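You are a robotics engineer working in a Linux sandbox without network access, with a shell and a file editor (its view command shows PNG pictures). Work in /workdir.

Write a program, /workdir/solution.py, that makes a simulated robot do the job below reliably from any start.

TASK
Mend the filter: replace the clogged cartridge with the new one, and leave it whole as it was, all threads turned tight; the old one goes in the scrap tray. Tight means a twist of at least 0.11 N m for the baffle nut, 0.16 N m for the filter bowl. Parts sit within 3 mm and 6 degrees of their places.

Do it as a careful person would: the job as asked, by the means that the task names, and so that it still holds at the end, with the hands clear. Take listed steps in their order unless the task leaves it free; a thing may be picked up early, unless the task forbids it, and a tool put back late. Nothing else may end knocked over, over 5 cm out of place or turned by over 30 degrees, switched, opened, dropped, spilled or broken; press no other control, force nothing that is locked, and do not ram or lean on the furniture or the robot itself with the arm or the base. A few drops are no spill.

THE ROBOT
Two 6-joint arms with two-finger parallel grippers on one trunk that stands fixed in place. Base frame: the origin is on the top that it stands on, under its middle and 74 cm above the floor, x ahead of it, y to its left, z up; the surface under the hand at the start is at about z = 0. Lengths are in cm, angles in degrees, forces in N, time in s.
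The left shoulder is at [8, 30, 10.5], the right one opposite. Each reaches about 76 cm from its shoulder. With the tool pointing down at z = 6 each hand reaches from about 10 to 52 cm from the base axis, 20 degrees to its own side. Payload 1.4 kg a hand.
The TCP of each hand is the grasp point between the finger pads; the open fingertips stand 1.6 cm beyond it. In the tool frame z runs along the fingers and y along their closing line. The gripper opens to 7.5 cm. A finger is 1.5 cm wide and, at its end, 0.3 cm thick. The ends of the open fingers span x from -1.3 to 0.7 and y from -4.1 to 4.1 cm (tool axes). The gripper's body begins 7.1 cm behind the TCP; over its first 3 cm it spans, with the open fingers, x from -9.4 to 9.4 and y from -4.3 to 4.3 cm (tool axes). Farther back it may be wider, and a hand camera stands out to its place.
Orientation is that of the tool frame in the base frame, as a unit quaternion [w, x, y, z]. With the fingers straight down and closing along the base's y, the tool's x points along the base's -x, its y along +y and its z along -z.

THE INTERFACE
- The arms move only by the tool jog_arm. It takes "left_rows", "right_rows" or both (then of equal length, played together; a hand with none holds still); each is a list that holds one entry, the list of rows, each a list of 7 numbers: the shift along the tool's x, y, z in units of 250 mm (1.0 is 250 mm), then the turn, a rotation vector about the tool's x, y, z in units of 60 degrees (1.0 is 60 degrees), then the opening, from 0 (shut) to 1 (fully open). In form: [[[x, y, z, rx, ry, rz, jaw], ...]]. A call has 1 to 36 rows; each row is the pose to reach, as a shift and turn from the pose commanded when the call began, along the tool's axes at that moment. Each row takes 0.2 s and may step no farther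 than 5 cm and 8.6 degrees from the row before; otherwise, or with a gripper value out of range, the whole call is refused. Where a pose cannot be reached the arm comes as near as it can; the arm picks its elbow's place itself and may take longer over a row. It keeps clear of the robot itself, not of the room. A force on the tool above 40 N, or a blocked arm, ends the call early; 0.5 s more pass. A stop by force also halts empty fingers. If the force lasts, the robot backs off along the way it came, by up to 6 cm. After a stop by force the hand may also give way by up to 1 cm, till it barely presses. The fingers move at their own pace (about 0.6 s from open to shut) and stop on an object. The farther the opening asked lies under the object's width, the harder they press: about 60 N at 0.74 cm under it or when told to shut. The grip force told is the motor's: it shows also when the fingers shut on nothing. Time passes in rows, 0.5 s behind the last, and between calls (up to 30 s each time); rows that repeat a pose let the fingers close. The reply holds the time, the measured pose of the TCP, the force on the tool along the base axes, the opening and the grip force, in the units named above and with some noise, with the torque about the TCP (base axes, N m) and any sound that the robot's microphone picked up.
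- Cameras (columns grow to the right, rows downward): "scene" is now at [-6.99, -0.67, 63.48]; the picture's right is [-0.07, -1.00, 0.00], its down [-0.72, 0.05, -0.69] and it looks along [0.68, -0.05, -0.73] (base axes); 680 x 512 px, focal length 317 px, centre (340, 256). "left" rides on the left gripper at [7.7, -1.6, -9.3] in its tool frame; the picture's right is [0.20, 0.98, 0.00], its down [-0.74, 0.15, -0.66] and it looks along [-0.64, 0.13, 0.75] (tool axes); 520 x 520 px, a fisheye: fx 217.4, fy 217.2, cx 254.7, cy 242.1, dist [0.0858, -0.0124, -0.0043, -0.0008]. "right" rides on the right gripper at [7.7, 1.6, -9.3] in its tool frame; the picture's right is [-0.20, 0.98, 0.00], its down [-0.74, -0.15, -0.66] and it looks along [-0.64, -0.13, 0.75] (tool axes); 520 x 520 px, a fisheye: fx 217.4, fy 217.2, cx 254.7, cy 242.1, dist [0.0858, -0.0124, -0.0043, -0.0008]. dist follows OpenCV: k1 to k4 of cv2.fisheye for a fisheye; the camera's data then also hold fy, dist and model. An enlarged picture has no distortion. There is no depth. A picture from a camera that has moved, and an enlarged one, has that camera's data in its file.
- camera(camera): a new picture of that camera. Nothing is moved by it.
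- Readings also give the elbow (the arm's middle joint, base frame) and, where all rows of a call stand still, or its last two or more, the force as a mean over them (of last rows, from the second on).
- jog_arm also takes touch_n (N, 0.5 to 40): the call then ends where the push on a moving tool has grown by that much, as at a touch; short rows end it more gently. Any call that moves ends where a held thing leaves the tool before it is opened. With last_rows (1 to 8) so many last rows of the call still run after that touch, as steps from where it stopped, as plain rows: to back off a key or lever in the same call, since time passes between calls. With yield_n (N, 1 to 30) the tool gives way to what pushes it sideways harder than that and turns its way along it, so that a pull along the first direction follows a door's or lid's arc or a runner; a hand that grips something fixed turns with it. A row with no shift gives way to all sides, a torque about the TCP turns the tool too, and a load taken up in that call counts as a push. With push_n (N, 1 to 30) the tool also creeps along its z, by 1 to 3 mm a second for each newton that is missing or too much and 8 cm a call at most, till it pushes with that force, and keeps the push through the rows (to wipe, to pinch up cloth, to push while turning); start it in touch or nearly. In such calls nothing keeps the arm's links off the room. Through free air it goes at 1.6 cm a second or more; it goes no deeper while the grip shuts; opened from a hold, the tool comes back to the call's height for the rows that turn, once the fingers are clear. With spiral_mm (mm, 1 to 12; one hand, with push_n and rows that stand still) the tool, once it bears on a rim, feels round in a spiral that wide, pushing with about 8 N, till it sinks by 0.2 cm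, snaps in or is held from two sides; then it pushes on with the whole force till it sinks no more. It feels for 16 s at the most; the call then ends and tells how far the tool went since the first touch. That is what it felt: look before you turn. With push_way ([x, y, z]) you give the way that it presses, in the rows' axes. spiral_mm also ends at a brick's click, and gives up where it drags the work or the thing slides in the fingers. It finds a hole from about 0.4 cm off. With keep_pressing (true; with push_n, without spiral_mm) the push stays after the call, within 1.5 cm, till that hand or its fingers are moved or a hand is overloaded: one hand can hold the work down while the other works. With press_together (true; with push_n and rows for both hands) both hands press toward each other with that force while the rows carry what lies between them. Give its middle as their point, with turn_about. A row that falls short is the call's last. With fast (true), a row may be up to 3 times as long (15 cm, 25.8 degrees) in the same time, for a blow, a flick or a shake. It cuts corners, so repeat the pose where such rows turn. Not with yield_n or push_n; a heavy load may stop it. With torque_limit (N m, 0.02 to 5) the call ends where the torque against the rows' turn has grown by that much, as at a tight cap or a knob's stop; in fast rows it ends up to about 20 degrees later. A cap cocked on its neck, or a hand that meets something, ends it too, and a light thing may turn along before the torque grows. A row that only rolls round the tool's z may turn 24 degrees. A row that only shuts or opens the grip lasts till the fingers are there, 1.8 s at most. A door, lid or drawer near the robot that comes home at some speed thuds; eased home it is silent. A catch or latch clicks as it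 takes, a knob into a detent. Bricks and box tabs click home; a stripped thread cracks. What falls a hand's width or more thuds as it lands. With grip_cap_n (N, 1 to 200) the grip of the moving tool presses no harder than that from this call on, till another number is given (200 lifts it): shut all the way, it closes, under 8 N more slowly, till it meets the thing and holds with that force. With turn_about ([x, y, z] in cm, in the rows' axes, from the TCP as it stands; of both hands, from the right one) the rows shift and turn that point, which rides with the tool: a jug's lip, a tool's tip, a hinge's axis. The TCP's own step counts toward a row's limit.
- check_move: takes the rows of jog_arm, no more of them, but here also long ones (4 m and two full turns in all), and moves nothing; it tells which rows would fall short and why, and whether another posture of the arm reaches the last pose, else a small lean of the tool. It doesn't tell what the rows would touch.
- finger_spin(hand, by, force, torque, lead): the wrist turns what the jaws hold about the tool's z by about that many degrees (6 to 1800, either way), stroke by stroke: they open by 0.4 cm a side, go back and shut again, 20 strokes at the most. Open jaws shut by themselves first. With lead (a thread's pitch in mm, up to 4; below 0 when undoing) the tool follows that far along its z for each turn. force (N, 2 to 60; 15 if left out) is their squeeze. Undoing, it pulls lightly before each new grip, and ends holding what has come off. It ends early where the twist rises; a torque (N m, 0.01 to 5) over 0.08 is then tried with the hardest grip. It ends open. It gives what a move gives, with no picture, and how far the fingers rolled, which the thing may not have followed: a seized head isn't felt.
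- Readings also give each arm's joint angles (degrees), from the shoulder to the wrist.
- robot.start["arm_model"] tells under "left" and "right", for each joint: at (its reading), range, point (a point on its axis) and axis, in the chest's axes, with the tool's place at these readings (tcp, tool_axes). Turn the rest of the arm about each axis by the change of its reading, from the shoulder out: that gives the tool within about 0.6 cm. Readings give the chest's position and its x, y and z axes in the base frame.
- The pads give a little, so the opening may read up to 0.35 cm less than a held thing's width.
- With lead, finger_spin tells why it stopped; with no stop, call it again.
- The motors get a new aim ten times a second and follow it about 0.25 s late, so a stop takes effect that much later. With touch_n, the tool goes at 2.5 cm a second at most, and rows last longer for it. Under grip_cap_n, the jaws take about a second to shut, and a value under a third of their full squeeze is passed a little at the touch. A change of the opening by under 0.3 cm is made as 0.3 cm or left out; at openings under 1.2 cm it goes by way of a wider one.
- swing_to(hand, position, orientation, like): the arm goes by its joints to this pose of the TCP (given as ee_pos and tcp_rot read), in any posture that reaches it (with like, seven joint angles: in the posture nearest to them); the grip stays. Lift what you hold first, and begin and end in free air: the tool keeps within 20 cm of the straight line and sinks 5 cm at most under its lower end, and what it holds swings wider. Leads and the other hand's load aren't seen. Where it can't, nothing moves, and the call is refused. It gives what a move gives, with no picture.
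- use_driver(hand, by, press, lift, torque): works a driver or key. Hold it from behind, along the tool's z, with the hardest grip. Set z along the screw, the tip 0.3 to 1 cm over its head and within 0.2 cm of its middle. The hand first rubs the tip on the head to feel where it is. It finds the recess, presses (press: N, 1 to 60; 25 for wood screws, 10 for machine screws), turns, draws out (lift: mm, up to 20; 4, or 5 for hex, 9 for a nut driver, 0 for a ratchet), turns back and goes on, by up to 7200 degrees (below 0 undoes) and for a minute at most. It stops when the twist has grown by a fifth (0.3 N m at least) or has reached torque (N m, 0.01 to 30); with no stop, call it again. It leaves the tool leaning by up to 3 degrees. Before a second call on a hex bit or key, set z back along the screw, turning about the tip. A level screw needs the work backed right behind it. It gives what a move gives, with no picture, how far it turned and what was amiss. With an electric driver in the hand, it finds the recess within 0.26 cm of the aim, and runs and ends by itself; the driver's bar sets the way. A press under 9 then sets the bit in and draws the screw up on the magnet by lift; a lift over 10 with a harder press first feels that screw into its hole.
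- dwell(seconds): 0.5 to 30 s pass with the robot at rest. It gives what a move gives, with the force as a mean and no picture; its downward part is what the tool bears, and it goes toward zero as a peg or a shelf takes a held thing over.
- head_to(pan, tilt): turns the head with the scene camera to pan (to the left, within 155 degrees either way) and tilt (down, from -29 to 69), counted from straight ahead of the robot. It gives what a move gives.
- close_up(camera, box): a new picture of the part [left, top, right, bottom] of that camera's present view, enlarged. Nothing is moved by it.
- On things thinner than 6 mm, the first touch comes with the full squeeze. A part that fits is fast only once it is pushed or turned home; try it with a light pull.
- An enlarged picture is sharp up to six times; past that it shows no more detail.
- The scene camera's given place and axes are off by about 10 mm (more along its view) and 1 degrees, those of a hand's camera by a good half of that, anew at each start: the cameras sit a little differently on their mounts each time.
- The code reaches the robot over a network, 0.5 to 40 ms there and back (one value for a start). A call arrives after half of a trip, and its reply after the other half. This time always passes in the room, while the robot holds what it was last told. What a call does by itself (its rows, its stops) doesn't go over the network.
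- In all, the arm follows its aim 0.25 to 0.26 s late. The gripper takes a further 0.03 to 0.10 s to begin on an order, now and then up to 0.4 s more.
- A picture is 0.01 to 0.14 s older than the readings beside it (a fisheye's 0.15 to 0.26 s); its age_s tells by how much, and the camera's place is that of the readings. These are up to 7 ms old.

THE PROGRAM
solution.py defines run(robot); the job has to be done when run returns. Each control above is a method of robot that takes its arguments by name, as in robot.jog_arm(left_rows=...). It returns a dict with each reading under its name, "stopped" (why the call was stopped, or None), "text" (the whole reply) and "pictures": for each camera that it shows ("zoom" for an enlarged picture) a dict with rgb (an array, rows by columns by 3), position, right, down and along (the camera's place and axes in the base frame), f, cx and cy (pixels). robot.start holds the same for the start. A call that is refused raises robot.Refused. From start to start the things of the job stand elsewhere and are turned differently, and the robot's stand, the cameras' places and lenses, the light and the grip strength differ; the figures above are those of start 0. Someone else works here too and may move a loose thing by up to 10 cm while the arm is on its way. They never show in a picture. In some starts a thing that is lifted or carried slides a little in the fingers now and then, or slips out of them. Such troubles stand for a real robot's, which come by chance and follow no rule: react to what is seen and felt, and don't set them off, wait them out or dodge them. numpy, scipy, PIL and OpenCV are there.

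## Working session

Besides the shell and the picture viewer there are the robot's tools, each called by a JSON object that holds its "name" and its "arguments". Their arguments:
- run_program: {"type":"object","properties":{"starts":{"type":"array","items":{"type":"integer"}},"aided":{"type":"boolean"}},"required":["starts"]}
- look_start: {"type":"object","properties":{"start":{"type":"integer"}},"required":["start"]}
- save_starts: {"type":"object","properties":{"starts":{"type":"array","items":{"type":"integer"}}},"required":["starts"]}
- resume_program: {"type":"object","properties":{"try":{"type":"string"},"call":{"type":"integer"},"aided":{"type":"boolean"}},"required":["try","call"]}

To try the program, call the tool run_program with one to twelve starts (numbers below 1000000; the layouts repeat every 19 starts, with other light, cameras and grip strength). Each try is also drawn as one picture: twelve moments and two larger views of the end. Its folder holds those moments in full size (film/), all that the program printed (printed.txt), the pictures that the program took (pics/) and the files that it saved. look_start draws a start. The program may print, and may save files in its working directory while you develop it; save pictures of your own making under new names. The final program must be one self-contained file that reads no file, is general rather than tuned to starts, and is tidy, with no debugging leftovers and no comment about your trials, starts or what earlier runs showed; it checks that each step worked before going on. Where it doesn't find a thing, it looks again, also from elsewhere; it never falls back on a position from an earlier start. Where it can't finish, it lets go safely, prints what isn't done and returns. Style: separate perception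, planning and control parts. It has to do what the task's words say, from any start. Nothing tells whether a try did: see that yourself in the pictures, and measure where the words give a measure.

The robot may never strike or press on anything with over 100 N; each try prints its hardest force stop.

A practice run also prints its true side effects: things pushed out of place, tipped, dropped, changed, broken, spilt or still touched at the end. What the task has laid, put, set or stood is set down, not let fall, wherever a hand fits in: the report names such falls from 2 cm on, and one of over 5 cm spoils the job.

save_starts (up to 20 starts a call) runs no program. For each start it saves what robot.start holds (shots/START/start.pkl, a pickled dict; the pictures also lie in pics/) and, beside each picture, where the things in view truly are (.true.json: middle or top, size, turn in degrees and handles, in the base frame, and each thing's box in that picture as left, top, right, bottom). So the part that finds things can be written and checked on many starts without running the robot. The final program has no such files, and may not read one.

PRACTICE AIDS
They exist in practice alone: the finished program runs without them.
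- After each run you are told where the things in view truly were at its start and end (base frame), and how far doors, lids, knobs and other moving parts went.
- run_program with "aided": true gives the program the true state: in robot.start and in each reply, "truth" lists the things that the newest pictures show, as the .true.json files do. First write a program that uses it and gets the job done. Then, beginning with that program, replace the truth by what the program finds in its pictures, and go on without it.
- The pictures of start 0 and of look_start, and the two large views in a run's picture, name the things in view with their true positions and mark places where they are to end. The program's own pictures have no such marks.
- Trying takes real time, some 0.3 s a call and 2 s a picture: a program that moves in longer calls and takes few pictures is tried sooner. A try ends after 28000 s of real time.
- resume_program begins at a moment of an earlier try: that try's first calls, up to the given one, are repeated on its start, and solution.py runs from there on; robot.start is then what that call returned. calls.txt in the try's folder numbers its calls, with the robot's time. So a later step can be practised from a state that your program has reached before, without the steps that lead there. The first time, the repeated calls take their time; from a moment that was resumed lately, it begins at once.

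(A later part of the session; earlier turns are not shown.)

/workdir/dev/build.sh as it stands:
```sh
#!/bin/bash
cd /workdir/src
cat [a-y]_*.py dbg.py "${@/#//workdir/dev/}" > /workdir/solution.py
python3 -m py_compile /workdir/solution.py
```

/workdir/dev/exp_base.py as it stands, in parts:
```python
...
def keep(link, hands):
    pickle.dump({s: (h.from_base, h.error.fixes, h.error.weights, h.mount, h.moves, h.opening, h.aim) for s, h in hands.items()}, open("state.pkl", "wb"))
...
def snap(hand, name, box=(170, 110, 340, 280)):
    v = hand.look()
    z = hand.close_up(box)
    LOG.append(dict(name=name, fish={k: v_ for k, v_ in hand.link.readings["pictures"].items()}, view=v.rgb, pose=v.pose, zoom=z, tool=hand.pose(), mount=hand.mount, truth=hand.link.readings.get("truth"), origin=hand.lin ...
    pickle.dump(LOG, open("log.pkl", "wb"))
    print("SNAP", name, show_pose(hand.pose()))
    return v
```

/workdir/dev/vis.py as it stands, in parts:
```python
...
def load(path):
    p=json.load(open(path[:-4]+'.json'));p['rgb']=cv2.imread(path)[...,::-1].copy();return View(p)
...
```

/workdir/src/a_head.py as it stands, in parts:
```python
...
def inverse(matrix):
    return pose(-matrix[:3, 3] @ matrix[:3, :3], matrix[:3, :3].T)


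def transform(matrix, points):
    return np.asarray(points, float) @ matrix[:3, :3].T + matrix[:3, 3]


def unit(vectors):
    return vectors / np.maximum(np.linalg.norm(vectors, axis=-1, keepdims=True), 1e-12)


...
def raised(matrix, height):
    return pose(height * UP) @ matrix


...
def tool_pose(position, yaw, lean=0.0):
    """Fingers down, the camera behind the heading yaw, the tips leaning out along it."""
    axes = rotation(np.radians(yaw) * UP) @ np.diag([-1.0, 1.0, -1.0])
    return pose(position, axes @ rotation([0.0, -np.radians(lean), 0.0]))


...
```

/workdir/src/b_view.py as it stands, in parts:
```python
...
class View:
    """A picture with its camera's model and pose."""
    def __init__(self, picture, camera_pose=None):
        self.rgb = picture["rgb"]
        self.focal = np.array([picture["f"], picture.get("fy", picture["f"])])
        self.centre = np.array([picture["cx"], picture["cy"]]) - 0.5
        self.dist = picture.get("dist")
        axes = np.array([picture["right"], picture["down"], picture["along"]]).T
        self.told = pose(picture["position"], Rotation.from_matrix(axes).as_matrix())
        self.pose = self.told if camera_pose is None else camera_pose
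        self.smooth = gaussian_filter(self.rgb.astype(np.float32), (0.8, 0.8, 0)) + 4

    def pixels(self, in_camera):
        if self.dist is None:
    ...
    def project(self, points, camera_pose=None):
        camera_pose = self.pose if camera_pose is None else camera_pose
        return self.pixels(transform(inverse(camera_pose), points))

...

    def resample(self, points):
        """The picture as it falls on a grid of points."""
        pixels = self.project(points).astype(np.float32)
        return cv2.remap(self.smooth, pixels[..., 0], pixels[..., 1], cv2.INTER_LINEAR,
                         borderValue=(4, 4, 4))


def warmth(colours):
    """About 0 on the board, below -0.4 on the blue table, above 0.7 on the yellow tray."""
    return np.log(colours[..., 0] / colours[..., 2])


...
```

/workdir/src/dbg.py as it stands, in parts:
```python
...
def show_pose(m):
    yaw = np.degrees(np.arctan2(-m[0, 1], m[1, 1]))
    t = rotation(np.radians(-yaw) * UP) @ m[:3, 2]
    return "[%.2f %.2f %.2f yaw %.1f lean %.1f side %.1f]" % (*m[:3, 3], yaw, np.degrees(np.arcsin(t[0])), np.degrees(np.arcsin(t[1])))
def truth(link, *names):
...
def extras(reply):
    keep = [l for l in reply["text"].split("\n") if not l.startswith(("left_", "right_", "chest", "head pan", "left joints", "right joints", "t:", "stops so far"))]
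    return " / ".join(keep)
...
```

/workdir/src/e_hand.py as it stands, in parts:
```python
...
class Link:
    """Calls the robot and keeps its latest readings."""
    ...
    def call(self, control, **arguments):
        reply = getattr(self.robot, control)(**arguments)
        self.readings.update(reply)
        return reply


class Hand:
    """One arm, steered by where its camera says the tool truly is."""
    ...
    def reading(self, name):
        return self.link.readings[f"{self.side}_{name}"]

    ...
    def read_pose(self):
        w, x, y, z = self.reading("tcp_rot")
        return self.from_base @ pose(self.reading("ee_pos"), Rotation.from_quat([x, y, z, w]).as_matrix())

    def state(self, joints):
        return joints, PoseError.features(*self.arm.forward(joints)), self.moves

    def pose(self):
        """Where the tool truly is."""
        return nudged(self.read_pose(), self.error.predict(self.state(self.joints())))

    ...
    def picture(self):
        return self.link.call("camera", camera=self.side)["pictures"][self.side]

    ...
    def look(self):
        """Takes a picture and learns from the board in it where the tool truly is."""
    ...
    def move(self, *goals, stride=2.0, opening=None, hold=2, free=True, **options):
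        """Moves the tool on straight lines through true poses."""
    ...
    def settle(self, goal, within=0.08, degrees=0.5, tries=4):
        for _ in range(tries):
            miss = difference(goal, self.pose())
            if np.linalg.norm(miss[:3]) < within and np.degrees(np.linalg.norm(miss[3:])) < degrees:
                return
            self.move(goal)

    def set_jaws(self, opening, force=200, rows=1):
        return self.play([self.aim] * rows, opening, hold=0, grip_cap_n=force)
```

```bash
cd /workdir && cat runs/009_start5/calls.txt | cut -c1-150 | tail -22; cat >> dev/exp_base.py <<'E'

def spin(hand, **kw):
    r = hand.link.call("finger_spin", hand=hand.side, **kw)
    hand.aim = hand.read_pose(); hand.opening = hand.reading("gripper_width")
    print("SPIN", kw, "t%.0f" % r["t"], show_pose(hand.pose()), "w", hand.reading("gripper_width"), hand.reading("finger_force"), hand.reading("torque"), extras(r))
    return r
def restore(robot, run, start):
    st = pickle.load(open(f"/workdir/runs/{run}/state.pkl", "rb"))
    s0 = pickle.load(open(f"/workdir/shots/{start}/start.pkl", "rb"))
    now = robot.start
    class R:  pass
    fake = R(); fake.start = s0
    link = Link(fake)
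    hands = {}
    for s, (from_base, fixes, weights, mount, moves, opening, aim) in st.items():
        h = hands[s] = Hand(link, s, inverse(from_base))
        h.error.fixes, h.error.weights, h.mount, h.moves = fixes, weights, mount, moves
    link.robot = robot; link.readings.update(now)
    for h in hands.values():
        h.aim = h.read_pose(); h.opening = 7.5 if h.reading("finger_force") < 2 else 0
    import json
    tr = json.load(open(f"/workdir/shots/{start}/pics/000_scene.true.json"))
    tr = tr if isinstance(tr, list) else tr["things"]
    link.origin = np.array(next(t["centre"] for t in tr if t["name"] == "filter service board")) * [1, 1, 0]
    return link, hands
E
ls shots/5/pics; head -c 300 shots/5/pics/*scene.true.json
cat > dev/exp4.py <<'E'

def run(robot):
    link, hands = restore(robot, "009_start5", 5)
    A = hands["left"]
    for k in range(6):
        r = spin(A, by=-270, lead=-1.5, force=40)
        A.picture(); truth(link, "filter bowl", "bowl guard", "filter head")
        if A.reading("finger_force") > 5: break
    snap(A, "end")
E
dev/build.sh exp_base.py exp4.py
```

```text
11 15.2 s camera
12 16.7 s jog_arm
13 16.7 s camera
14 16.8 s close_up
15 18.1 s jog_arm
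16 18.1 s camera
17 19.3 s jog_arm
18 19.3 s camera
19 19.3 s close_up
20 20.5 s jog_arm
21 20.5 s camera
22 20.5 s close_up
23 22.7 s jog_arm
24 22.7 s camera
25 24.8 s jog_arm
26 24.8 s camera
27 27.0 s jog_arm
28 27.0 s camera
29 29.1 s jog_arm
30 29.1 s camera
31 29.2 s camera
32 29.2 s close_up
000_left.json
000_left.png
000_left.true.json
000_right.json
000_right.png
000_right.true.json
000_scene.json
000_scene.png
000_scene.true.json
{"time_s": 0.0, "things": [{"name": "cartridge", "centre": [30.3, 26.2, 2.5], "size": [2.6, 2.6, 3.4], "yaw": 45.0, "tilt": 0, "foot_top_z": [0.8, 4.2], "box": [312, 243, 323, 257]}, {"name": "baffle nut", "centre": [34.0, 14.0, 9.0], "size": [3.2, 3.2, 1.5], "yaw": -90.0, "tilt": 0, "foot_top_z": [
```

{"name": "resume_program", "arguments": {"try": "009_start5", "call": 32, "aided": true}}

```text
start 5: the program ran to its end; ended at 71 s after 4 calls; force stops 0; side effects: filter bowl is still touched; picture: runs/010_start5/film.png
truly, at the start (base frame, cm): cartridge middle [30.3, 26.2, 2.5], turned 45.0 degrees; baffle nut middle [34.0, 14.0, 9.0], turned -90.0 degrees; filter bowl middle [34.0, 14.0, 9.0], turned -90.0 degrees; bowl guard middle [34.0, 14.0, 7.9], turned -90.0 degrees; clogged cartridge middle [34.0, 14.0, 6.6], turned -90.0 degrees; scrap tray top [38.5, -3.5, 1.2], turned -90.0 degrees; yellow cloth middle [26.6, -33.0, 1.7], its own corners [[36.7, -30.4, 0.8], [34.6, -38.5, 0.1], [21.4, -36.5, 0.1], [21.7, -22.9, 0.1]], 29% lying open; filter head middle [34.0, 14.0, 5.2], turned -90.0 degrees; filter service board middle [34.0, 14.0, 1.0], turned -90.0 degrees; filter leaflet middle [58.2, 7.7, 13.3], turned -93.0 degrees; scrap tray middle [38.5, -3.5, 2.2], turned -90.0 degrees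; grey t-shirt middle [30.7, 61.7, 4.4], its own corners (two of the hem, then the upper outer ends) [[31.6, 52.3, 0.4], [28.8, 62.7, 0.2], [43.6, 53.6, 1.2], [24.8, 54.8, 0.1]], the middle of its top edge [34.0, 72.7, 0.4], 12% lying open
truly, at the end (base frame, cm): cartridge middle [30.3, 26.2, 2.5], turned 45.0 degrees; baffle nut middle [34.0, 14.0, 9.0], turned -89.0 degrees; filter bowl middle [34.0, 14.0, 9.1], turned 52.0 degrees; bowl guard middle [34.0, 14.0, 7.9], turned -89.0 degrees; clogged cartridge middle [34.0, 14.0, 6.6], turned -89.0 degrees; scrap tray top [38.5, -3.5, 1.2], turned -90.0 degrees; filter head middle [34.0, 14.0, 5.2], turned -89.0 degrees; filter service board middle [34.0, 14.0, 1.0], turned -90.0 degrees; scrap tray middle [38.5, -3.5, 2.2], turned -90.0 degrees; filter leaflet middle [58.2, 7.7, 13.3], turned -93.0 degrees; yellow cloth middle [26.6, -33.0, 1.7], its own corners [[36.7, -30.4, 0.8], [34.6, -38.5, 0.1], [21.4, -36.5, 0.1], [21.7, -22.9, 0.1]], 29% lying open
SPIN {'by': -270, 'lead': -1.5, 'force': 40} t71 [0.02 0.30 14.25 yaw 74.8 lean -1.6 side -0.1] w 1.27 34.8 [0.04, -0.01, -0.08] fingers rolled: -96.0 / strokes: 4 / stopped: the arm has no room for the strokes
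   TRUE filter bowl [0.  0.  9.1] yaw 52.0 tilt 0 [4.4, 13.8]
   TRUE bowl guard [0.  0.  7.9] yaw -89.0 tilt 0 [5.0, 10.8]
   TRUE filter head [0.  0.  5.2] yaw -89.0 tilt 0 [0.8, 9.5]
fix surprise [0.03 -0.14 0.08 | -0.4 -0.3 0.1] sd [0.05 0.05 0.02]
SNAP end [0.07 0.16 14.33 yaw 74.8 lean -1.8 side -0.5]
```

```bash
cd /workdir && cat > dev/exp4.py <<'E'

def run(robot):
    link, hands = restore(robot, "009_start5", 5)
    A = hands["left"]
    A.set_jaws(3.0)
    z = 14.2
    yaw0 = -28 + 48 - 120
    for k in range(8):
        A.move(*[tool_pose([0, 0, z], y, 0) for y in np.linspace(np.degrees(np.arctan2(-A.pose()[0, 1], A.pose()[1, 1])), yaw0, 5)[1:]])
        if k < 2: A.look()
        A.settle(tool_pose([0, 0, z], yaw0, 0), 0.12, 1, 2)
        A.set_jaws(0)
        A.move(*[tool_pose([0, 0, z + 0.08 * i / 4], yaw0 + 30 * i, 0) for i in range(1, 5)], free=False)
        z += 0.05
        A.move(raised(A.pose(), 0.3), free=False)
        if k < 2: A.look()
        else: A.picture()
        t = truth(link, "filter bowl", "bowl guard", "filter head")
        if "filter bowl" in t and "filter head" in t and t["filter bowl"][0][2] - t["filter head"][0][2] > 4.5: break
        A.move(raised(A.pose(), -0.3), free=False)
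        A.set_jaws(3.0)
    snap(A, "end"); keep(link, hands)
E
dev/build.sh exp_base.py exp4.py
```

```text
(no output)
```

{"name": "resume_program", "arguments": {"try": "009_start5", "call": 32, "aided": true}}

```text
start 5: the program ran to its end; ended at 153 s after 68 calls; force stops 0; side effects: filter bowl is still touched; picture: runs/011_start5/film.png
truly, at the start (base frame, cm): cartridge middle [30.3, 26.2, 2.5], turned 45.0 degrees; baffle nut middle [34.0, 14.0, 9.0], turned -90.0 degrees; filter bowl middle [34.0, 14.0, 9.0], turned -90.0 degrees; bowl guard middle [34.0, 14.0, 7.9], turned -90.0 degrees; clogged cartridge middle [34.0, 14.0, 6.6], turned -90.0 degrees; scrap tray top [38.5, -3.5, 1.2], turned -90.0 degrees; yellow cloth middle [26.6, -33.0, 1.7], its own corners [[36.7, -30.4, 0.8], [34.6, -38.5, 0.1], [21.4, -36.5, 0.1], [21.7, -22.9, 0.1]], 29% lying open; filter head middle [34.0, 14.0, 5.2], turned -90.0 degrees; filter service board middle [34.0, 14.0, 1.0], turned -90.0 degrees; filter leaflet middle [58.2, 7.7, 13.3], turned -93.0 degrees; scrap tray middle [38.5, -3.5, 2.2], turned -90.0 degrees; grey t-shirt middle [30.7, 61.7, 4.4], its own corners (two of the hem, then the upper outer ends) [[31.6, 52.3, 0.4], [28.8, 62.7, 0.2], [43.6, 53.6, 1.2], [24.8, 54.8, 0.1]], the middle of its top edge [34.0, 72.7, 0.4], 12% lying open
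truly, at the end (base frame, cm): cartridge middle [30.3, 26.2, 2.5], turned 45.0 degrees; baffle nut middle [35.4, 14.7, 9.6], turned -90.0 degrees; filter bowl middle [35.4, 14.7, 9.9], turned 90.0 degrees; bowl guard middle [35.1, 14.6, 8.5], turned -90.0 degrees; clogged cartridge middle [34.8, 14.5, 7.2], turned -90.0 degrees; scrap tray top [38.5, -3.5, 1.2], turned -90.0 degrees; filter head middle [34.5, 14.4, 5.8], turned -90.0 degrees; filter service board middle [34.0, 14.0, 1.0], turned -90.0 degrees; scrap tray middle [38.5, -3.5, 2.2], turned -90.0 degrees; filter leaflet middle [58.2, 7.7, 13.3], turned -93.0 degrees; yellow cloth middle [26.6, -33.0, 1.7], its own corners [[36.7, -30.4, 0.8], [34.6, -38.5, 0.1], [21.4, -36.5, 0.1], [21.7, -22.9, 0.1]], 29% lying open
.0] F [-5.4 -2.6 19.1] Tz 0.0 w 0.0 42.7 j4 87 j6 -66 
  l t132 23 [0.70 -0.67 14.38 yaw 19.2 lean 0.5 side -1.9] lag [0.70 -0.66 -0.23 | -1.6 -1.1 -0.7] F [ 2.  -3.   9.2] Tz 0.0 w 0.0 42.5 j4 84 j6 42 
  l t133 3 [1.05 -0.77 14.44 yaw 18.2 lean 0.6 side -2.1] lag [0.35 -0.10 -0.24 | -0.2 -0.2 -1.0] F [-4.5  1.2  4.5] Tz 0.04 w 0.0 42.3 j4 84 j6 41 
   TRUE filter bowl [0.2 0.  9.4] yaw 154.0 tilt 2 [4.6, 14.2]
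   TRUE bowl guard [0.2 0.  8. ] yaw -90.0 tilt 2 [5.0, 10.9]
   TRUE filter head [0.1 0.  5.2] yaw -90.0 tilt 2 [0.8, 9.6]
  l t134 3 [0.80 -0.80 14.26 yaw 17.1 lean -0.5 side -1.8] lag [-0.24 -0.03 0.14 | -0.1 1.2 -1.0] F [-4.9  1.8 12.6] Tz 0.04 w 0.0 43.1 j4 85 j6 40 
  l t136 1 [0.99 -1.48 14.69 yaw 17.2 lean -0.6 side -4.2] lag [-0.04 -0.71 0.53 | -2.4 0.4 -0.9] F [ 1.8 -1.6  4.9] Tz -0.04 w 2.99 0.0 j4 84 j6 40 left hand out of reach, approached as far as the arm can: row 1 (row 1: joint 4 at its end (1 is at the shoulder); short by 0.0 cm and 4.0 degrees)
  l t141 22 [-1.82 1.62 14.60 yaw -97.6 lean -2.4 side -8.0] lag [-1.82 1.59 0.19 | 3.6 7.6 2.3] F [-7.5 -4.9 26.3] Tz 0.01 w 2.92 0.1 j4 93 j6 -65 
  l t142 4 [3.67 -0.35 14.02 yaw -102.0 lean -2.2 side 8.0] lag [3.66 -0.33 -0.63 | 0.6 -8.3 -2.1] F [-2.9  0.4 14.5] Tz 0.04 w 3.01 0.5 j4 76 j6 -68 
  l t144 4 [0.63 -0.04 14.73 yaw -101.1 lean 0.0 side 1.2] lag [0.62 -0.04 0.16 | -0.3 -1.1 -1.1] F [-0.2  0.6  9.4] Tz -0.05 w 2.99 0.4 j4 84 j6 -67 
  l t145 1 [0.61 -0.19 14.76 yaw -101.0 lean 0.7 side 1.1] lag [0.61 -0.19 0.19 | -0.9 -0.9 -1.0] F [0.7 0.3 9.6] Tz -0.01 w 0.0 44.6 j4 84 j6 -67 
  l t150 22 [1.16 -1.23 14.63 yaw 18.9 lean 0.9 side -4.5] lag [1.17 -1.22 -0.08 | -3.9 -2.4 -0.9] F [ 4.   0.2 12.2] Tz -0.03 w 0.0 44.4 j4 82 j6 41 
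  l t151 3 [1.10 -1.75 14.63 yaw 18.4 lean -0.6 side -5.8] lag [-0.05 -0.53 -0.30 | -1.8 1.0 -0.6] F [-2.8  1.6 -0.6] Tz -0.03 w 0.0 43.6 j4 82 j6 41 
   TRUE filter bowl [1.4 0.  9.7] yaw 91.0 tilt 14 [4.6, 14.8]
   TRUE bowl guard [1.1 0.  8.3] yaw -91.0 tilt 14 [4.9, 11.8]
   TRUE filter head [0.4 0.  5.6] yaw -91.0 tilt 14 [0.8, 10.5]
  l t152 3 [0.74 -2.32 14.04 yaw 18.0 lean -2.7 side -7.2] lag [-0.35 -0.57 -0.28 | -2.0 1.5 -0.5] F [0.  0.3 0.4] Tz -0.02 w 0.0 43.9 j4 82 j6 40 
  l t153 1 [0.98 -2.79 14.27 yaw 18.4 lean -2.6 side -8.7] lag [-0.11 -1.04 -0.08 | -3.4 1.0 -0.1] F [ 0.8 -0.8  1.5] Tz 0.0 w 2.99 0.1 j4 81 j6 41 
fix surprise [-0.04 -0.06 0.01 | -0.2 -0.1 -0.1] sd [0.02 0.03 0.02]
SNAP end [0.95 -2.85 14.28 yaw 18.3 lean -2.6 side -8.9]
```

```bash
cd /workdir && grep -E "TRUE|w 1\.|w 0\." runs/011_start5/printed.txt | cut -c1-200 | head -70
```

```text
  l t37 1 [-0.07 -0.05 14.24 yaw -100.0 lean 0.0 side -0.0] lag [-0.06 -0.04 0.04 | 0.0 -0.0 -0.0] F [ 1.1 -0.7  0.5] Tz 0.03 w 1.1 58.0 j4 84 j6 -66 
  l t43 23 [0.02 0.03 14.25 yaw 19.2 lean 0.2 side -0.0] lag [0.02 0.03 -0.03 | -0.0 -0.1 -0.8] F [-1.1  0.1  0.3] Tz -0.07 w 1.1 58.2 j4 85 j6 42 
  l t44 3 [0.00 0.01 14.42 yaw 19.2 lean 0.0 side -0.0] lag [-0.02 -0.02 -0.13 | -0.0 0.1 0.0] F [-2.8  0.9 -4. ] Tz 0.0 w 1.1 58.2 j4 86 j6 42 
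   TRUE filter bowl [0.  0.  9.2] yaw 78.0 tilt 0 [4.5, 14.0]
   TRUE bowl guard [0.  0.  8.1] yaw -89.0 tilt 0 [5.1, 11.0]
   TRUE filter head [0.  0.  5.3] yaw -89.0 tilt 0 [0.9, 9.7]
  l t45 3 [0.04 -0.01 14.24 yaw 19.1 lean 0.1 side -0.2] lag [-0.01 0.02 0.11 | 0.0 -0.1 -0.0] F [ 3.3 -1.7  5. ] Tz -0.02 w 1.1 57.9 j4 85 j6 42 
  l t52 1 [-0.01 0.08 14.27 yaw -99.6 lean -0.2 side -0.0] lag [-0.03 0.04 0.04 | 0.2 -0.1 0.4] F [ 1.1 -0.8  2.6] Tz -0.03 w 1.1 58.0 j4 84 j6 -66 
  l t57 23 [-0.02 -0.03 14.32 yaw 19.7 lean -0.1 side -0.1] lag [-0.01 -0.03 -0.01 | -0.1 0.1 -0.3] F [-0.7  0.3  1.2] Tz -0.03 w 1.1 58.1 j4 85 j6 42 
  l t58 3 [0.02 -0.05 14.45 yaw 19.7 lean -0.2 side 0.1] lag [0.03 -0.02 -0.16 | 0.1 0.1 -0.0] F [-2.   0.6 -2.3] Tz -0.05 w 1.1 58.1 j4 86 j6 42 
   TRUE filter bowl [0.  0.  9.3] yaw -162.0 tilt 0 [4.5, 14.0]
   TRUE bowl guard [0. 0. 8.] yaw -89.0 tilt 0 [5.1, 10.9]
   TRUE filter head [0.  0.  5.2] yaw -89.0 tilt 0 [0.9, 9.6]
  l t59 3 [-0.04 -0.10 14.30 yaw 19.6 lean -0.2 side -0.2] lag [-0.04 -0.02 0.13 | -0.1 -0.1 -0.1] F [ 3.4 -1.2  6.5] Tz -0.04 w 1.1 58.0 j4 85 j6 42 
  l t67 1 [-0.03 -0.00 14.39 yaw -100.1 lean 0.1 side -0.1] lag [-0.03 0.00 0.09 | -0.0 0.1 -0.1] F [-1.3  1.1 -0.2] Tz -0.05 w 1.1 58.0 j4 84 j6 -66 
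  l t72 22 [0.02 0.00 14.42 yaw 19.5 lean -0.1 side -0.3] lag [0.02 0.00 0.03 | -0.3 -0.0 -0.5] F [ 3.  -2.2  1.2] Tz -0.06 w 1.1 57.4 j4 85 j6 42 
  l t73 3 [0.06 -0.00 14.69 yaw 19.5 lean -0.2 side -0.1] lag [0.04 -0.01 -0.02 | 0.1 0.1 -0.0] F [-3.2  0.8 -4.7] Tz -0.01 w 1.1 58.1 j4 86 j6 42 
   TRUE filter bowl [0.  0.  9.5] yaw -42.0 tilt 0 [4.8, 14.2]
   TRUE bowl guard [0.  0.  8.2] yaw -89.0 tilt 0 [5.3, 11.1]
   TRUE filter head [0.  0.  5.4] yaw -89.0 tilt 0 [1.0, 9.8]
  l t74 3 [0.08 0.01 14.43 yaw 19.5 lean -0.3 side -0.1] lag [0.02 0.01 0.04 | -0.0 0.1 0.0] F [-0.4 -0.7 -1.2] Tz -0.02 w 1.1 58.1 j4 86 j6 42 
  l t81 1 [-0.05 0.05 14.41 yaw -99.9 lean 0.2 side 0.3] lag [-0.05 0.05 0.06 | -0.2 -0.2 0.1] F [ 2.2 -1.4  1.6] Tz 0.01 w 1.1 58.0 j4 84 j6 -66 
  l t86 22 [0.01 -0.00 14.43 yaw 19.6 lean 0.1 side -0.1] lag [0.01 -0.00 0.00 | -0.0 -0.1 -0.4] F [ 3.2 -1.9  4.3] Tz -0.05 w 1.1 57.8 j4 86 j6 42 
  l t87 3 [-0.00 -0.01 14.59 yaw 19.5 lean 0.2 side -0.1] lag [-0.02 -0.01 -0.14 | 0.0 -0.1 -0.1] F [-3.5  1.2 -4.8] Tz -0.02 w 1.1 58.5 j4 86 j6 42 
   TRUE filter bowl [0.  0.  9.4] yaw 78.0 tilt 0 [4.7, 14.1]
   TRUE bowl guard [0. 0. 8.] yaw -89.0 tilt 0 [5.1, 10.9]
   TRUE filter head [0.  0.  5.3] yaw -89.0 tilt 0 [0.9, 9.6]
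  l t88 3 [-0.01 -0.01 14.46 yaw 19.5 lean 0.3 side -0.2] lag [-0.00 -0.00 0.16 | -0.1 -0.1 0.0] F [ 2.6 -1.4  5.9] Tz -0.03 w 1.1 57.7 j4 85 j6 42 
  l t95 1 [-0.03 0.07 14.48 yaw -99.9 lean -0.1 side 0.1] lag [-0.03 0.07 0.08 | 0.1 -0.1 0.1] F [ 1. -1.  2.] Tz 0.0 w 1.1 58.3 j4 84 j6 -66 
  l t100 22 [-0.04 0.00 14.50 yaw 19.4 lean 0.1 side -0.3] lag [-0.04 0.00 0.02 | -0.3 -0.1 -0.6] F [ 3.8 -2.1  4.1] Tz -0.08 w 1.1 58.2 j4 86 j6 42 
  l t101 3 [-0.01 -0.05 14.60 yaw 19.3 lean -0.1 side -0.0] lag [0.03 -0.05 -0.20 | 0.2 0.3 -0.1] F [-3.7  1.1 -5.1] Tz -0.02 w 1.1 58.4 j4 86 j6 42 
   TRUE filter bowl [0.  0.  9.4] yaw -162.0 tilt 0 [4.7, 14.1]
   TRUE bowl guard [0.  0.  7.9] yaw -89.0 tilt 0 [5.0, 10.9]
   TRUE filter head [0.  0.  5.2] yaw -89.0 tilt 0 [0.8, 9.5]
  l t102 3 [-0.07 -0.08 14.48 yaw 19.3 lean 0.1 side -0.3] lag [-0.06 -0.03 0.18 | -0.2 -0.3 0.0] F [ 4.3 -1.6  7.7] Tz -0.04 w 1.1 58.2 j4 86 j6 42 
  l t110 1 [-0.09 0.13 14.69 yaw -100.3 lean -0.6 side -0.3] lag [-0.08 0.12 0.25 | 0.6 0.2 -0.3] F [-2.  -1.9  7.4] Tz -0.01 w 0.0 44.4 j4 85 j6 -66 
  l t116 23 [0.51 -0.31 14.53 yaw 19.8 lean 0.8 side -0.8] lag [0.51 -0.30 -0.02 | -0.5 -1.0 -0.2] F [ 4.2 -3.6  4.9] Tz 0.01 w 0.0 44.2 j4 85 j6 42 
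  l t117 3 [0.70 -0.23 14.77 yaw 19.7 lean 1.0 side -0.1] lag [0.19 0.08 -0.05 | 0.7 -0.0 -0.1] F [-2.9  0.5 -2.1] Tz 0.02 w 0.0 44.7 j4 86 j6 42 
   TRUE filter bowl [0.  0.3 9.4] yaw 171.0 tilt 2 [4.7, 14.2]
   TRUE bowl guard [0.  0.2 8. ] yaw -90.0 tilt 2 [5.0, 11.0]
   TRUE filter head [0.  0.1 5.2] yaw -90.0 tilt 2 [0.8, 9.7]
  l t118 3 [0.81 -0.18 14.56 yaw 19.7 lean 1.3 side 0.1] lag [0.11 0.05 0.09 | 0.3 -0.2 -0.0] F [ 0.5 -1.3  2.7] Tz 0.03 w 0.0 43.9 j4 86 j6 42 
  l t127 1 [-0.72 1.20 14.58 yaw -99.9 lean -2.8 side -2.0] lag [-0.73 1.19 0.13 | 3.1 1.5 0.0] F [-5.4 -2.6 19.1] Tz 0.0 w 0.0 42.7 j4 87 j6 -66 
  l t132 23 [0.70 -0.67 14.38 yaw 19.2 lean 0.5 side -1.9] lag [0.70 -0.66 -0.23 | -1.6 -1.1 -0.7] F [ 2.  -3.   9.2] Tz 0.0 w 0.0 42.5 j4 84 j6 42 
  l t133 3 [1.05 -0.77 14.44 yaw 18.2 lean 0.6 side -2.1] lag [0.35 -0.10 -0.24 | -0.2 -0.2 -1.0] F [-4.5  1.2  4.5] Tz 0.04 w 0.0 42.3 j4 84 j6 41 
   TRUE filter bowl [0.2 0.  9.4] yaw 154.0 tilt 2 [4.6, 14.2]
   TRUE bowl guard [0.2 0.  8. ] yaw -90.0 tilt 2 [5.0, 10.9]
   TRUE filter head [0.1 0.  5.2] yaw -90.0 tilt 2 [0.8, 9.6]
  l t134 3 [0.80 -0.80 14.26 yaw 17.1 lean -0.5 side -1.8] lag [-0.24 -0.03 0.14 | -0.1 1.2 -1.0] F [-4.9  1.8 12.6] Tz 0.04 w 0.0 43.1 j4 85 j6 40 
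  l t145 1 [0.61 -0.19 14.76 yaw -101.0 lean 0.7 side 1.1] lag [0.61 -0.19 0.19 | -0.9 -0.9 -1.0] F [0.7 0.3 9.6] Tz -0.01 w 0.0 44.6 j4 84 j6 -67 
  l t150 22 [1.16 -1.23 14.63 yaw 18.9 lean 0.9 side -4.5] lag [1.17 -1.22 -0.08 | -3.9 -2.4 -0.9] F [ 4.   0.2 12.2] Tz -0.03 w 0.0 44.4 j4 82 j6 41 
  l t151 3 [1.10 -1.75 14.63 yaw 18.4 lean -0.6 side -5.8] lag [-0.05 -0.53 -0.30 | -1.8 1.0 -0.6] F [-2.8  1.6 -0.6] Tz -0.03 w 0.0 43.6 j4 82 j6 41 
   TRUE filter bowl [1.4 0.  9.7] yaw 91.0 tilt 14 [4.6, 14.8]
   TRUE bowl guard [1.1 0.  8.3] yaw -91.0 tilt 14 [4.9, 11.8]
   TRUE filter head [0.4 0.  5.6] yaw -91.0 tilt 14 [0.8, 10.5]
  l t152 3 [0.74 -2.32 14.04 yaw 18.0 lean -2.7 side -7.2] lag [-0.35 -0.57 -0.28 | -2.0 1.5 -0.5] F [0.  0.3 0.4] Tz -0.02 w 0.0 43.9 j4 82 j6 40 
```

```bash
cd /workdir && cat dev/t6.py; python3 - <<'E'
import pickle
s=pickle.load(open('shots/5/start.pkl','rb'))
for k,v in s['arm_model']['left'].items(): print(k,v)
E
```

```text
import sys;sys.path.insert(0,'/workdir')
from solution import *
from scipy.spatial import cKDTree
import itertools
def frustum(a,b,n=8,m=(6,3)):
    P=[]
    for t in np.linspace(0,1,n):
        x0,x1,y0,y1,z=np.array(a)*(1-t)+np.array(b)*t
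        nx=max(2,int((x1-x0)/1.0)+1);ny=max(2,int(abs(y1-y0)/1.0)+1)
        for x in np.linspace(x0,x1,nx):
            for y in np.linspace(y0,y1,ny): P.append([x,y,z])
    return np.array(P)
def cloud(w,side):
    P=[]
    for s in(-1,1):
        P.append(frustum((-.6,.7,s*w/2,s*(w/2+.35),1.6),(-9.5,.7,s*w/2,s*(w/2+2.7),-5.4)))
    e=max(w/2+2.7,7-w/2,4.3)
    P.append(frustum((-9.5,.7,-e,e,-5.8),(-9.5,.7,-e,e,-7.1),2));P.append(frustum((-9.5,.7,-4.3,4.3,-8.3),(-9.5,.7,-4.3,4.3,-8.3),1))
    P.append(frustum((-7.4,-1.4,-3,3,-9),(-7.4,-1.4,-3,3,-24),10))
    y=-1.6 if side=='left' else 1.6
    P.append(frustum((6,9.4,y-1.6,y+1.6,-7.7),(6,9.4,y-1.6,y+1.6,-11),3));P.append(np.linspace([-1,0,-12],[7,y,-9.3],8))
    return np.vstack(P)
d=pickle.load(open('../shots/0/start.pkl','rb'))
def kin(side,f): return Kinematics(d['arm_model'][side],pose(np.array(d['chest position'])-[*f,0]))
def margin(k,T):
    q=k.home.copy();v=T[:3,3]-22*T[:3,2]-k.points[0];q[0]=np.arctan2(v[1],v[0])*k.axes[0,2]
    q=k.solve(T,q)
    if q is None: return -99,None
    return min(np.degrees(np.minimum(q-k.low,k.high-q)).min(),np.degrees(q[2])-40),q
if __name__=='__main__':
  for f in [(34,-1),(29,-1),(34,4),(34,14),(29,14)]:
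    for gs,ns in (('left','right'),('right','left')):
        kg,kn=kin(gs,f),kin(ns,f);sg=-1 if gs=='left' else 1;G=[];N=[]
        cg,cn=cloud(5.2,gs),cloud(.7,ns)
        for h in range(30,121,15):
            for l in (15,30,45,55,65):
                T=tool_pose([0,0,9.7],sg*h,l);m,q=margin(kg,T)
                if m>6: P=np.vstack([transform(T,cg),transform(raised(T,1.5),cg)]);G.append((sg*h,l,m,cKDTree(P),P))
            for l in (15,30,45,60,75,90):
              for roll in (0,90,-90):
                T=tool_pose([0,0,13.3],-sg*h,l)@pose([0,0,-.9],rotation([0,0,np.radians(roll)]));m,q=margin(kn,T)
                if m>6: N.append((-sg*h,l,roll,m,transform(T,cn)))
        R=[]
        for g in G:
            for n in N:
                A=np.vstack([g[4],n[4]]);leaf=((11.5+0.5*A[:,2]-A[:,0])*0.89).min()
                R.append((round(min(g[3].query(n[4])[0].min(),leaf),1),g[0],g[1],round(g[2]),'|',n[0],n[1],n[2],round(n[3])))
        R.sort(reverse=True);print(f,'guard:',gs)
        for r in [r for r in R if r[7]==0][:3]+[r for r in R if r[7]!=0][:2]: print('    ',*r)
at [0.27, 24.99, 0.01, 72.66, 82.63, 89.83, 0.36]
range [[-148.0, 173.0], [-88.0, 118.0], [0.0, 0.0], [2.0, 175.0], [-88.0, 88.0], [2.0, 178.0], [-118.0, 118.0]]
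point [[6.0, 30.0, -4.09], [8.0, 29.99, 0.0], [8.0, 29.99, 0.0], [19.15, 29.93, 23.93], [44.23, 29.81, 26.62], [48.15, 29.8, 19.2], [44.18, 29.81, 15.69]]
axis [[0.0, 0.0, -1.0], [0.0048, 1.0, 0.0], [0.0, 0.0, 0.0], [0.0048, 1.0, 0.0], [0.0048, 1.0, 0.0], [1.0, -0.0048, -0.0048], [0.0048, 0.003, 1.0]]
slides [False, False, False, False, False, False, False]
tcp [39.72, 29.76, 2.61]
tool_axes [[-1.0, -0.0015, 0.0048], [-0.0015, 1.0, -0.003], [-0.0048, -0.003, -1.0]]
```

View /workdir/runs/008_start5/pics/043_zoom.png

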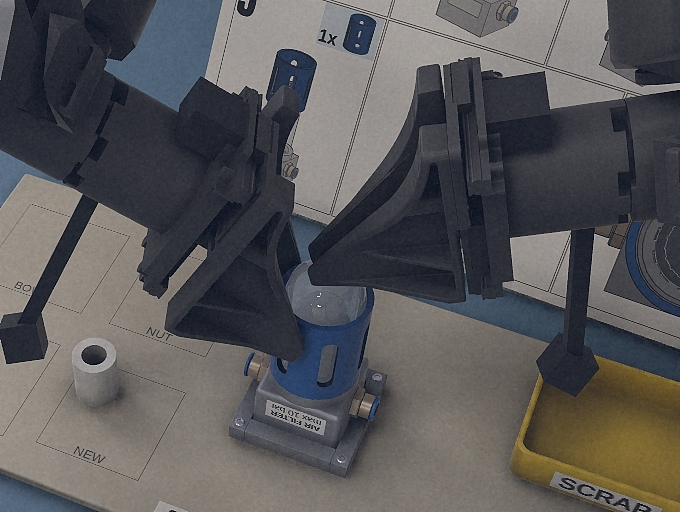

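```bash
cd /workdir && cat > src/c_part.py <<'E'


def brightness(colours):
    return np.log(colours.sum(axis=-1))


@dataclass(frozen=True, eq=False)
class Part:
    """A round part as a stack of cylinders (radius, foot, top) on its own z axis."""
    name: str
    cylinders: tuple
    likeness: object        # a measure of colours that is higher on the part than around it
    bore: float = 0.0       # the radius of a hole in its top that shows as an edge

    @property
    def radius(self):
        return max(radius for radius, _, _ in self.cylinders)

    @property
    def height(self):
        return max(top for _, _, top in self.cylinders)

    def outline(self, eyes):
        """The silhouette seen from each eye: points, and the outward direction at each."""
        points, outward = [], []
        bearing = np.arctan2(eyes[:, 1:2], eyes[:, 0:1])
        distance, level = np.hypot(eyes[:, 1:2], eyes[:, 0:1]), eyes[:, 2:]
        spread = np.linspace(-0.94, 0.94, 16)

        def add(radius, angles, heights, sideways, upward):
            angles, heights, upward = np.broadcast_arrays(bearing + angles, heights, upward)
            cos, sin = np.cos(angles), np.sin(angles)
            points.append(np.stack([radius * cos, radius * sin, heights], axis=-1))
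            outward.append(np.stack([sideways * cos, sideways * sin, upward], axis=-1))

        for radius, foot, top in self.cylinders:
            graze = np.arccos(np.minimum(radius / distance, 0.999))
            for side in (-1, 1):
                count = int(np.clip(6 * (top - foot) / radius, 1, 12))
                add(radius, side * graze, foot + (top - foot) * (np.arange(count) + 0.5) / count, 1, 0)
            for height, upward in ((foot, -1), (top, 1)):
                is_cap_seen = upward * (level - height) > 0
                add(radius, np.where(is_cap_seen, np.pi + spread * (np.pi - graze), spread * graze),
                    height, 1, upward)
        if self.bore:
            add(self.bore, np.linspace(0, 2 * np.pi, 16, endpoint=False), self.height, -1, 0)
        return np.concatenate(points, axis=1), np.concatenate(outward, axis=1)


GUARD = Part("bowl guard", ((2.6, 0.0, 5.8),), lambda colours: -warmth(colours) / 0.5)


def outline_scores(view, part, poses, gap):
    """For each pose of the part: how well its outline shows, from -1 to 1.

    The colours are compared gap centimetres inside and outside the outline.
    """
    to_camera = inverse(view.pose) @ poses
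    turns, shifts = to_camera[:, :3, :3], to_camera[:, :3, 3]
    points, outward = part.outline(-np.einsum("nij,ni->nj", turns, shifts))
    points = points @ turns.transpose(0, 2, 1) + shifts[:, None]
    outward, sight = outward @ turns.transpose(0, 2, 1), unit(points)
    outward = unit(outward - sight * (outward * sight).sum(axis=-1, keepdims=True))
    inside, outside = (view.pixels(points + side * gap * outward).astype(np.float32) for side in (-1, 1))
    likeness = part.likeness(view.smooth)
    likeness[view.hidden] = np.nan
    inside, outside = (cv2.remap(likeness, pixels, None, cv2.INTER_LINEAR, borderValue=np.nan)
                       for pixels in (inside, outside))
    contrast = np.tanh(inside - outside)
    seen = np.isfinite(contrast).sum(axis=1)
    return np.nansum(contrast, axis=1) / np.maximum(seen, 0.5 * contrast.shape[1])


def fit_part(view, part, start, spans, pivot=(0, 0, 0)):
    """The pose near start where the part's outline shows best, and its score.

    spans tells how far it may lie off along its x, y and z and be tilted about its x and y.
    """
    spans = np.array(spans, float)
    lever = np.array([1, 1, 1, *[np.radians(part.height / 2)] * 2])
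    chance = np.random.default_rng(0)
    steps = chance.uniform(-1, 1, (600, 5)) * spans
    for gap in (0.3, 0.2, 0.14, 0.1, 0.08, 0.06, 0.06, 0.06):
        poses = np.tile(np.eye(4), (len(steps), 1, 1))
        poses[:, :3, :3] = Rotation.from_rotvec(np.c_[steps[:, 3:], 0 * steps[:, 0]], degrees=True).as_matrix()
        poses[:, :3, 3] = steps[:, :3] + pivot - poses[:, :3, :3] @ pivot
        poses = start @ poses
        scores = outline_scores(view, part, poses, gap)
        order = np.argsort(-scores)
        best = steps[order[:24]]
        scatter = np.cov(best.T) + np.diag((spans > 0) * (0.15 * gap / lever) ** 2)
        fresh = best[chance.integers(0, 12, 300)] + chance.multivariate_normal(np.zeros(5), scatter, 300)
        steps = np.vstack([best, np.clip(fresh, -spans, spans)])
    return poses[order[0]], scores[order[0]]
E
python3 - <<'E'
s=open('/workdir/src/b_view.py').read()
s=s.replace('''        self.smooth = gaussian_filter(self.rgb.astype(np.float32), (0.8, 0.8, 0)) + 4
''','''        self.smooth = gaussian_filter(self.rgb.astype(np.float32), (0.8, 0.8, 0)) + 4
        self.hidden = cv2.dilate(np.uint8(self.smooth.max(axis=-1) < 5), np.ones((7, 7))) > 0
''')
s=s.replace('''    def resample(self, points):''','''    def hide_fingers(self, tool, opening):
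        """Leaves the part of the picture that the hand's own fingers cover out of all fits."""
        mask = np.zeros(self.hidden.shape, np.uint8)
        for side in (-1, 1):
            sections = [[(x, side * (opening / 2 + y), z) for x in (back, 0.8) for y in (-0.1, thick)]
                        for z, back, thick in FINGER_SECTIONS]
            for near, far in zip(sections, sections[1:]):
                pixels = np.clip(self.project(transform(tool, near + far)), -4000, 4000)
                cv2.fillConvexPoly(mask, cv2.convexHull(np.int32(np.round(pixels))), 1)
        self.hidden |= mask > 0

    def resample(self, points):''')
open('/workdir/src/b_view.py','w').write(s)
s=open('/workdir/src/a_head.py').read()
s=s.replace("UP = np","FINGER_SECTIONS = [(1.7, -0.7, 0.45), (-1.0, -3.2, 1.4), (-3.2, -6.0, 2.2), (-5.4, -9.5, 2.9)]   # z, back x, thickness\nUP = np")
open('/workdir/src/a_head.py','w').write(s)
E
cat > dev/t7.py <<'E'
import sys;sys.path.insert(0,'/workdir')
from solution import *
import json,time
def load(path):
    d=json.load(open(path+'.json')); d['rgb']=cv2.imread(path+'.png')[...,::-1]; return d
def draw(view,part,P,col,img=None,S=2):
    if img is None:
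        img=cv2.resize(np.clip(view.rgb*1.3,0,255).astype(np.uint8),None,fx=S,fy=S,interpolation=cv2.INTER_CUBIC)
        m=cv2.resize(np.uint8(view.hidden),None,fx=S,fy=S,interpolation=0)>0; img[m,0]=np.minimum(img[m,0].astype(int)+40,255)
    pts,_=part.outline(transform(inverse(P),view.pose[:3,3])[None])
    for p in view.project(transform(P,pts[0])):
        cv2.circle(img,tuple(np.int32(np.round(((p+.5)*S-.5)*16)).tolist()),20,col,-1,cv2.LINE_AA,4)
    return img
def sheet(ims,cols,size=520):
    ims=[cv2.resize(i,(size,size),interpolation=cv2.INTER_AREA) for i in ims]
    while len(ims)%cols: ims.append(ims[0]*0)
    cv2.imwrite('/workdir/pics/m.png',np.vstack([np.hstack(ims[i:i+cols]) for i in range(0,len(ims),cols)])[...,::-1])
if __name__=='__main__':
    L=pickle.load(open('/workdir/runs/008_start5/log.pkl','rb'))
    ims=[]
    fm={s:load(f'/workdir/runs/008_start5/pics/000_{s}') for s in('left','right')}
    for e in L:
        if e['name'] not in('nipple pre','guard pre','above'): continue
        for pic in (dict(fm[e['side']],rgb=e['view']),e['zoom']):
            v=View(pic,e['tool']@e['mount']); v.hide_fingers(e['tool'],e['width'])
            t=time.time();P,s=fit_part(v,GUARD,pose([0,0,5]),[2.5,2.5,1.5,0,0])
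            print(e['name'],P[:3,3].round(2),round(s,2),round(time.time()-t,2))
            ims.append(draw(v,GUARD,P,(0,255,0),draw(v,GUARD,pose([0,0,5]),(255,0,0))))
    sheet(ims,3)
E
dev/build.sh exp_base.py && python3 dev/t7.py
```

```text
nipple pre [-0.1  -0.    5.14] 0.47 0.05
nipple pre [-0.23  0.25  5.23] 0.56 0.04
guard pre [-2.37 -1.68  5.  ] 0.31 0.04
guard pre [-1.95 -2.41  4.86] 0.49 0.04
above [2.38 2.2  6.5 ] 0.08 0.05
above [ 1.84 -2.11  4.69] 0.06 0.04
```

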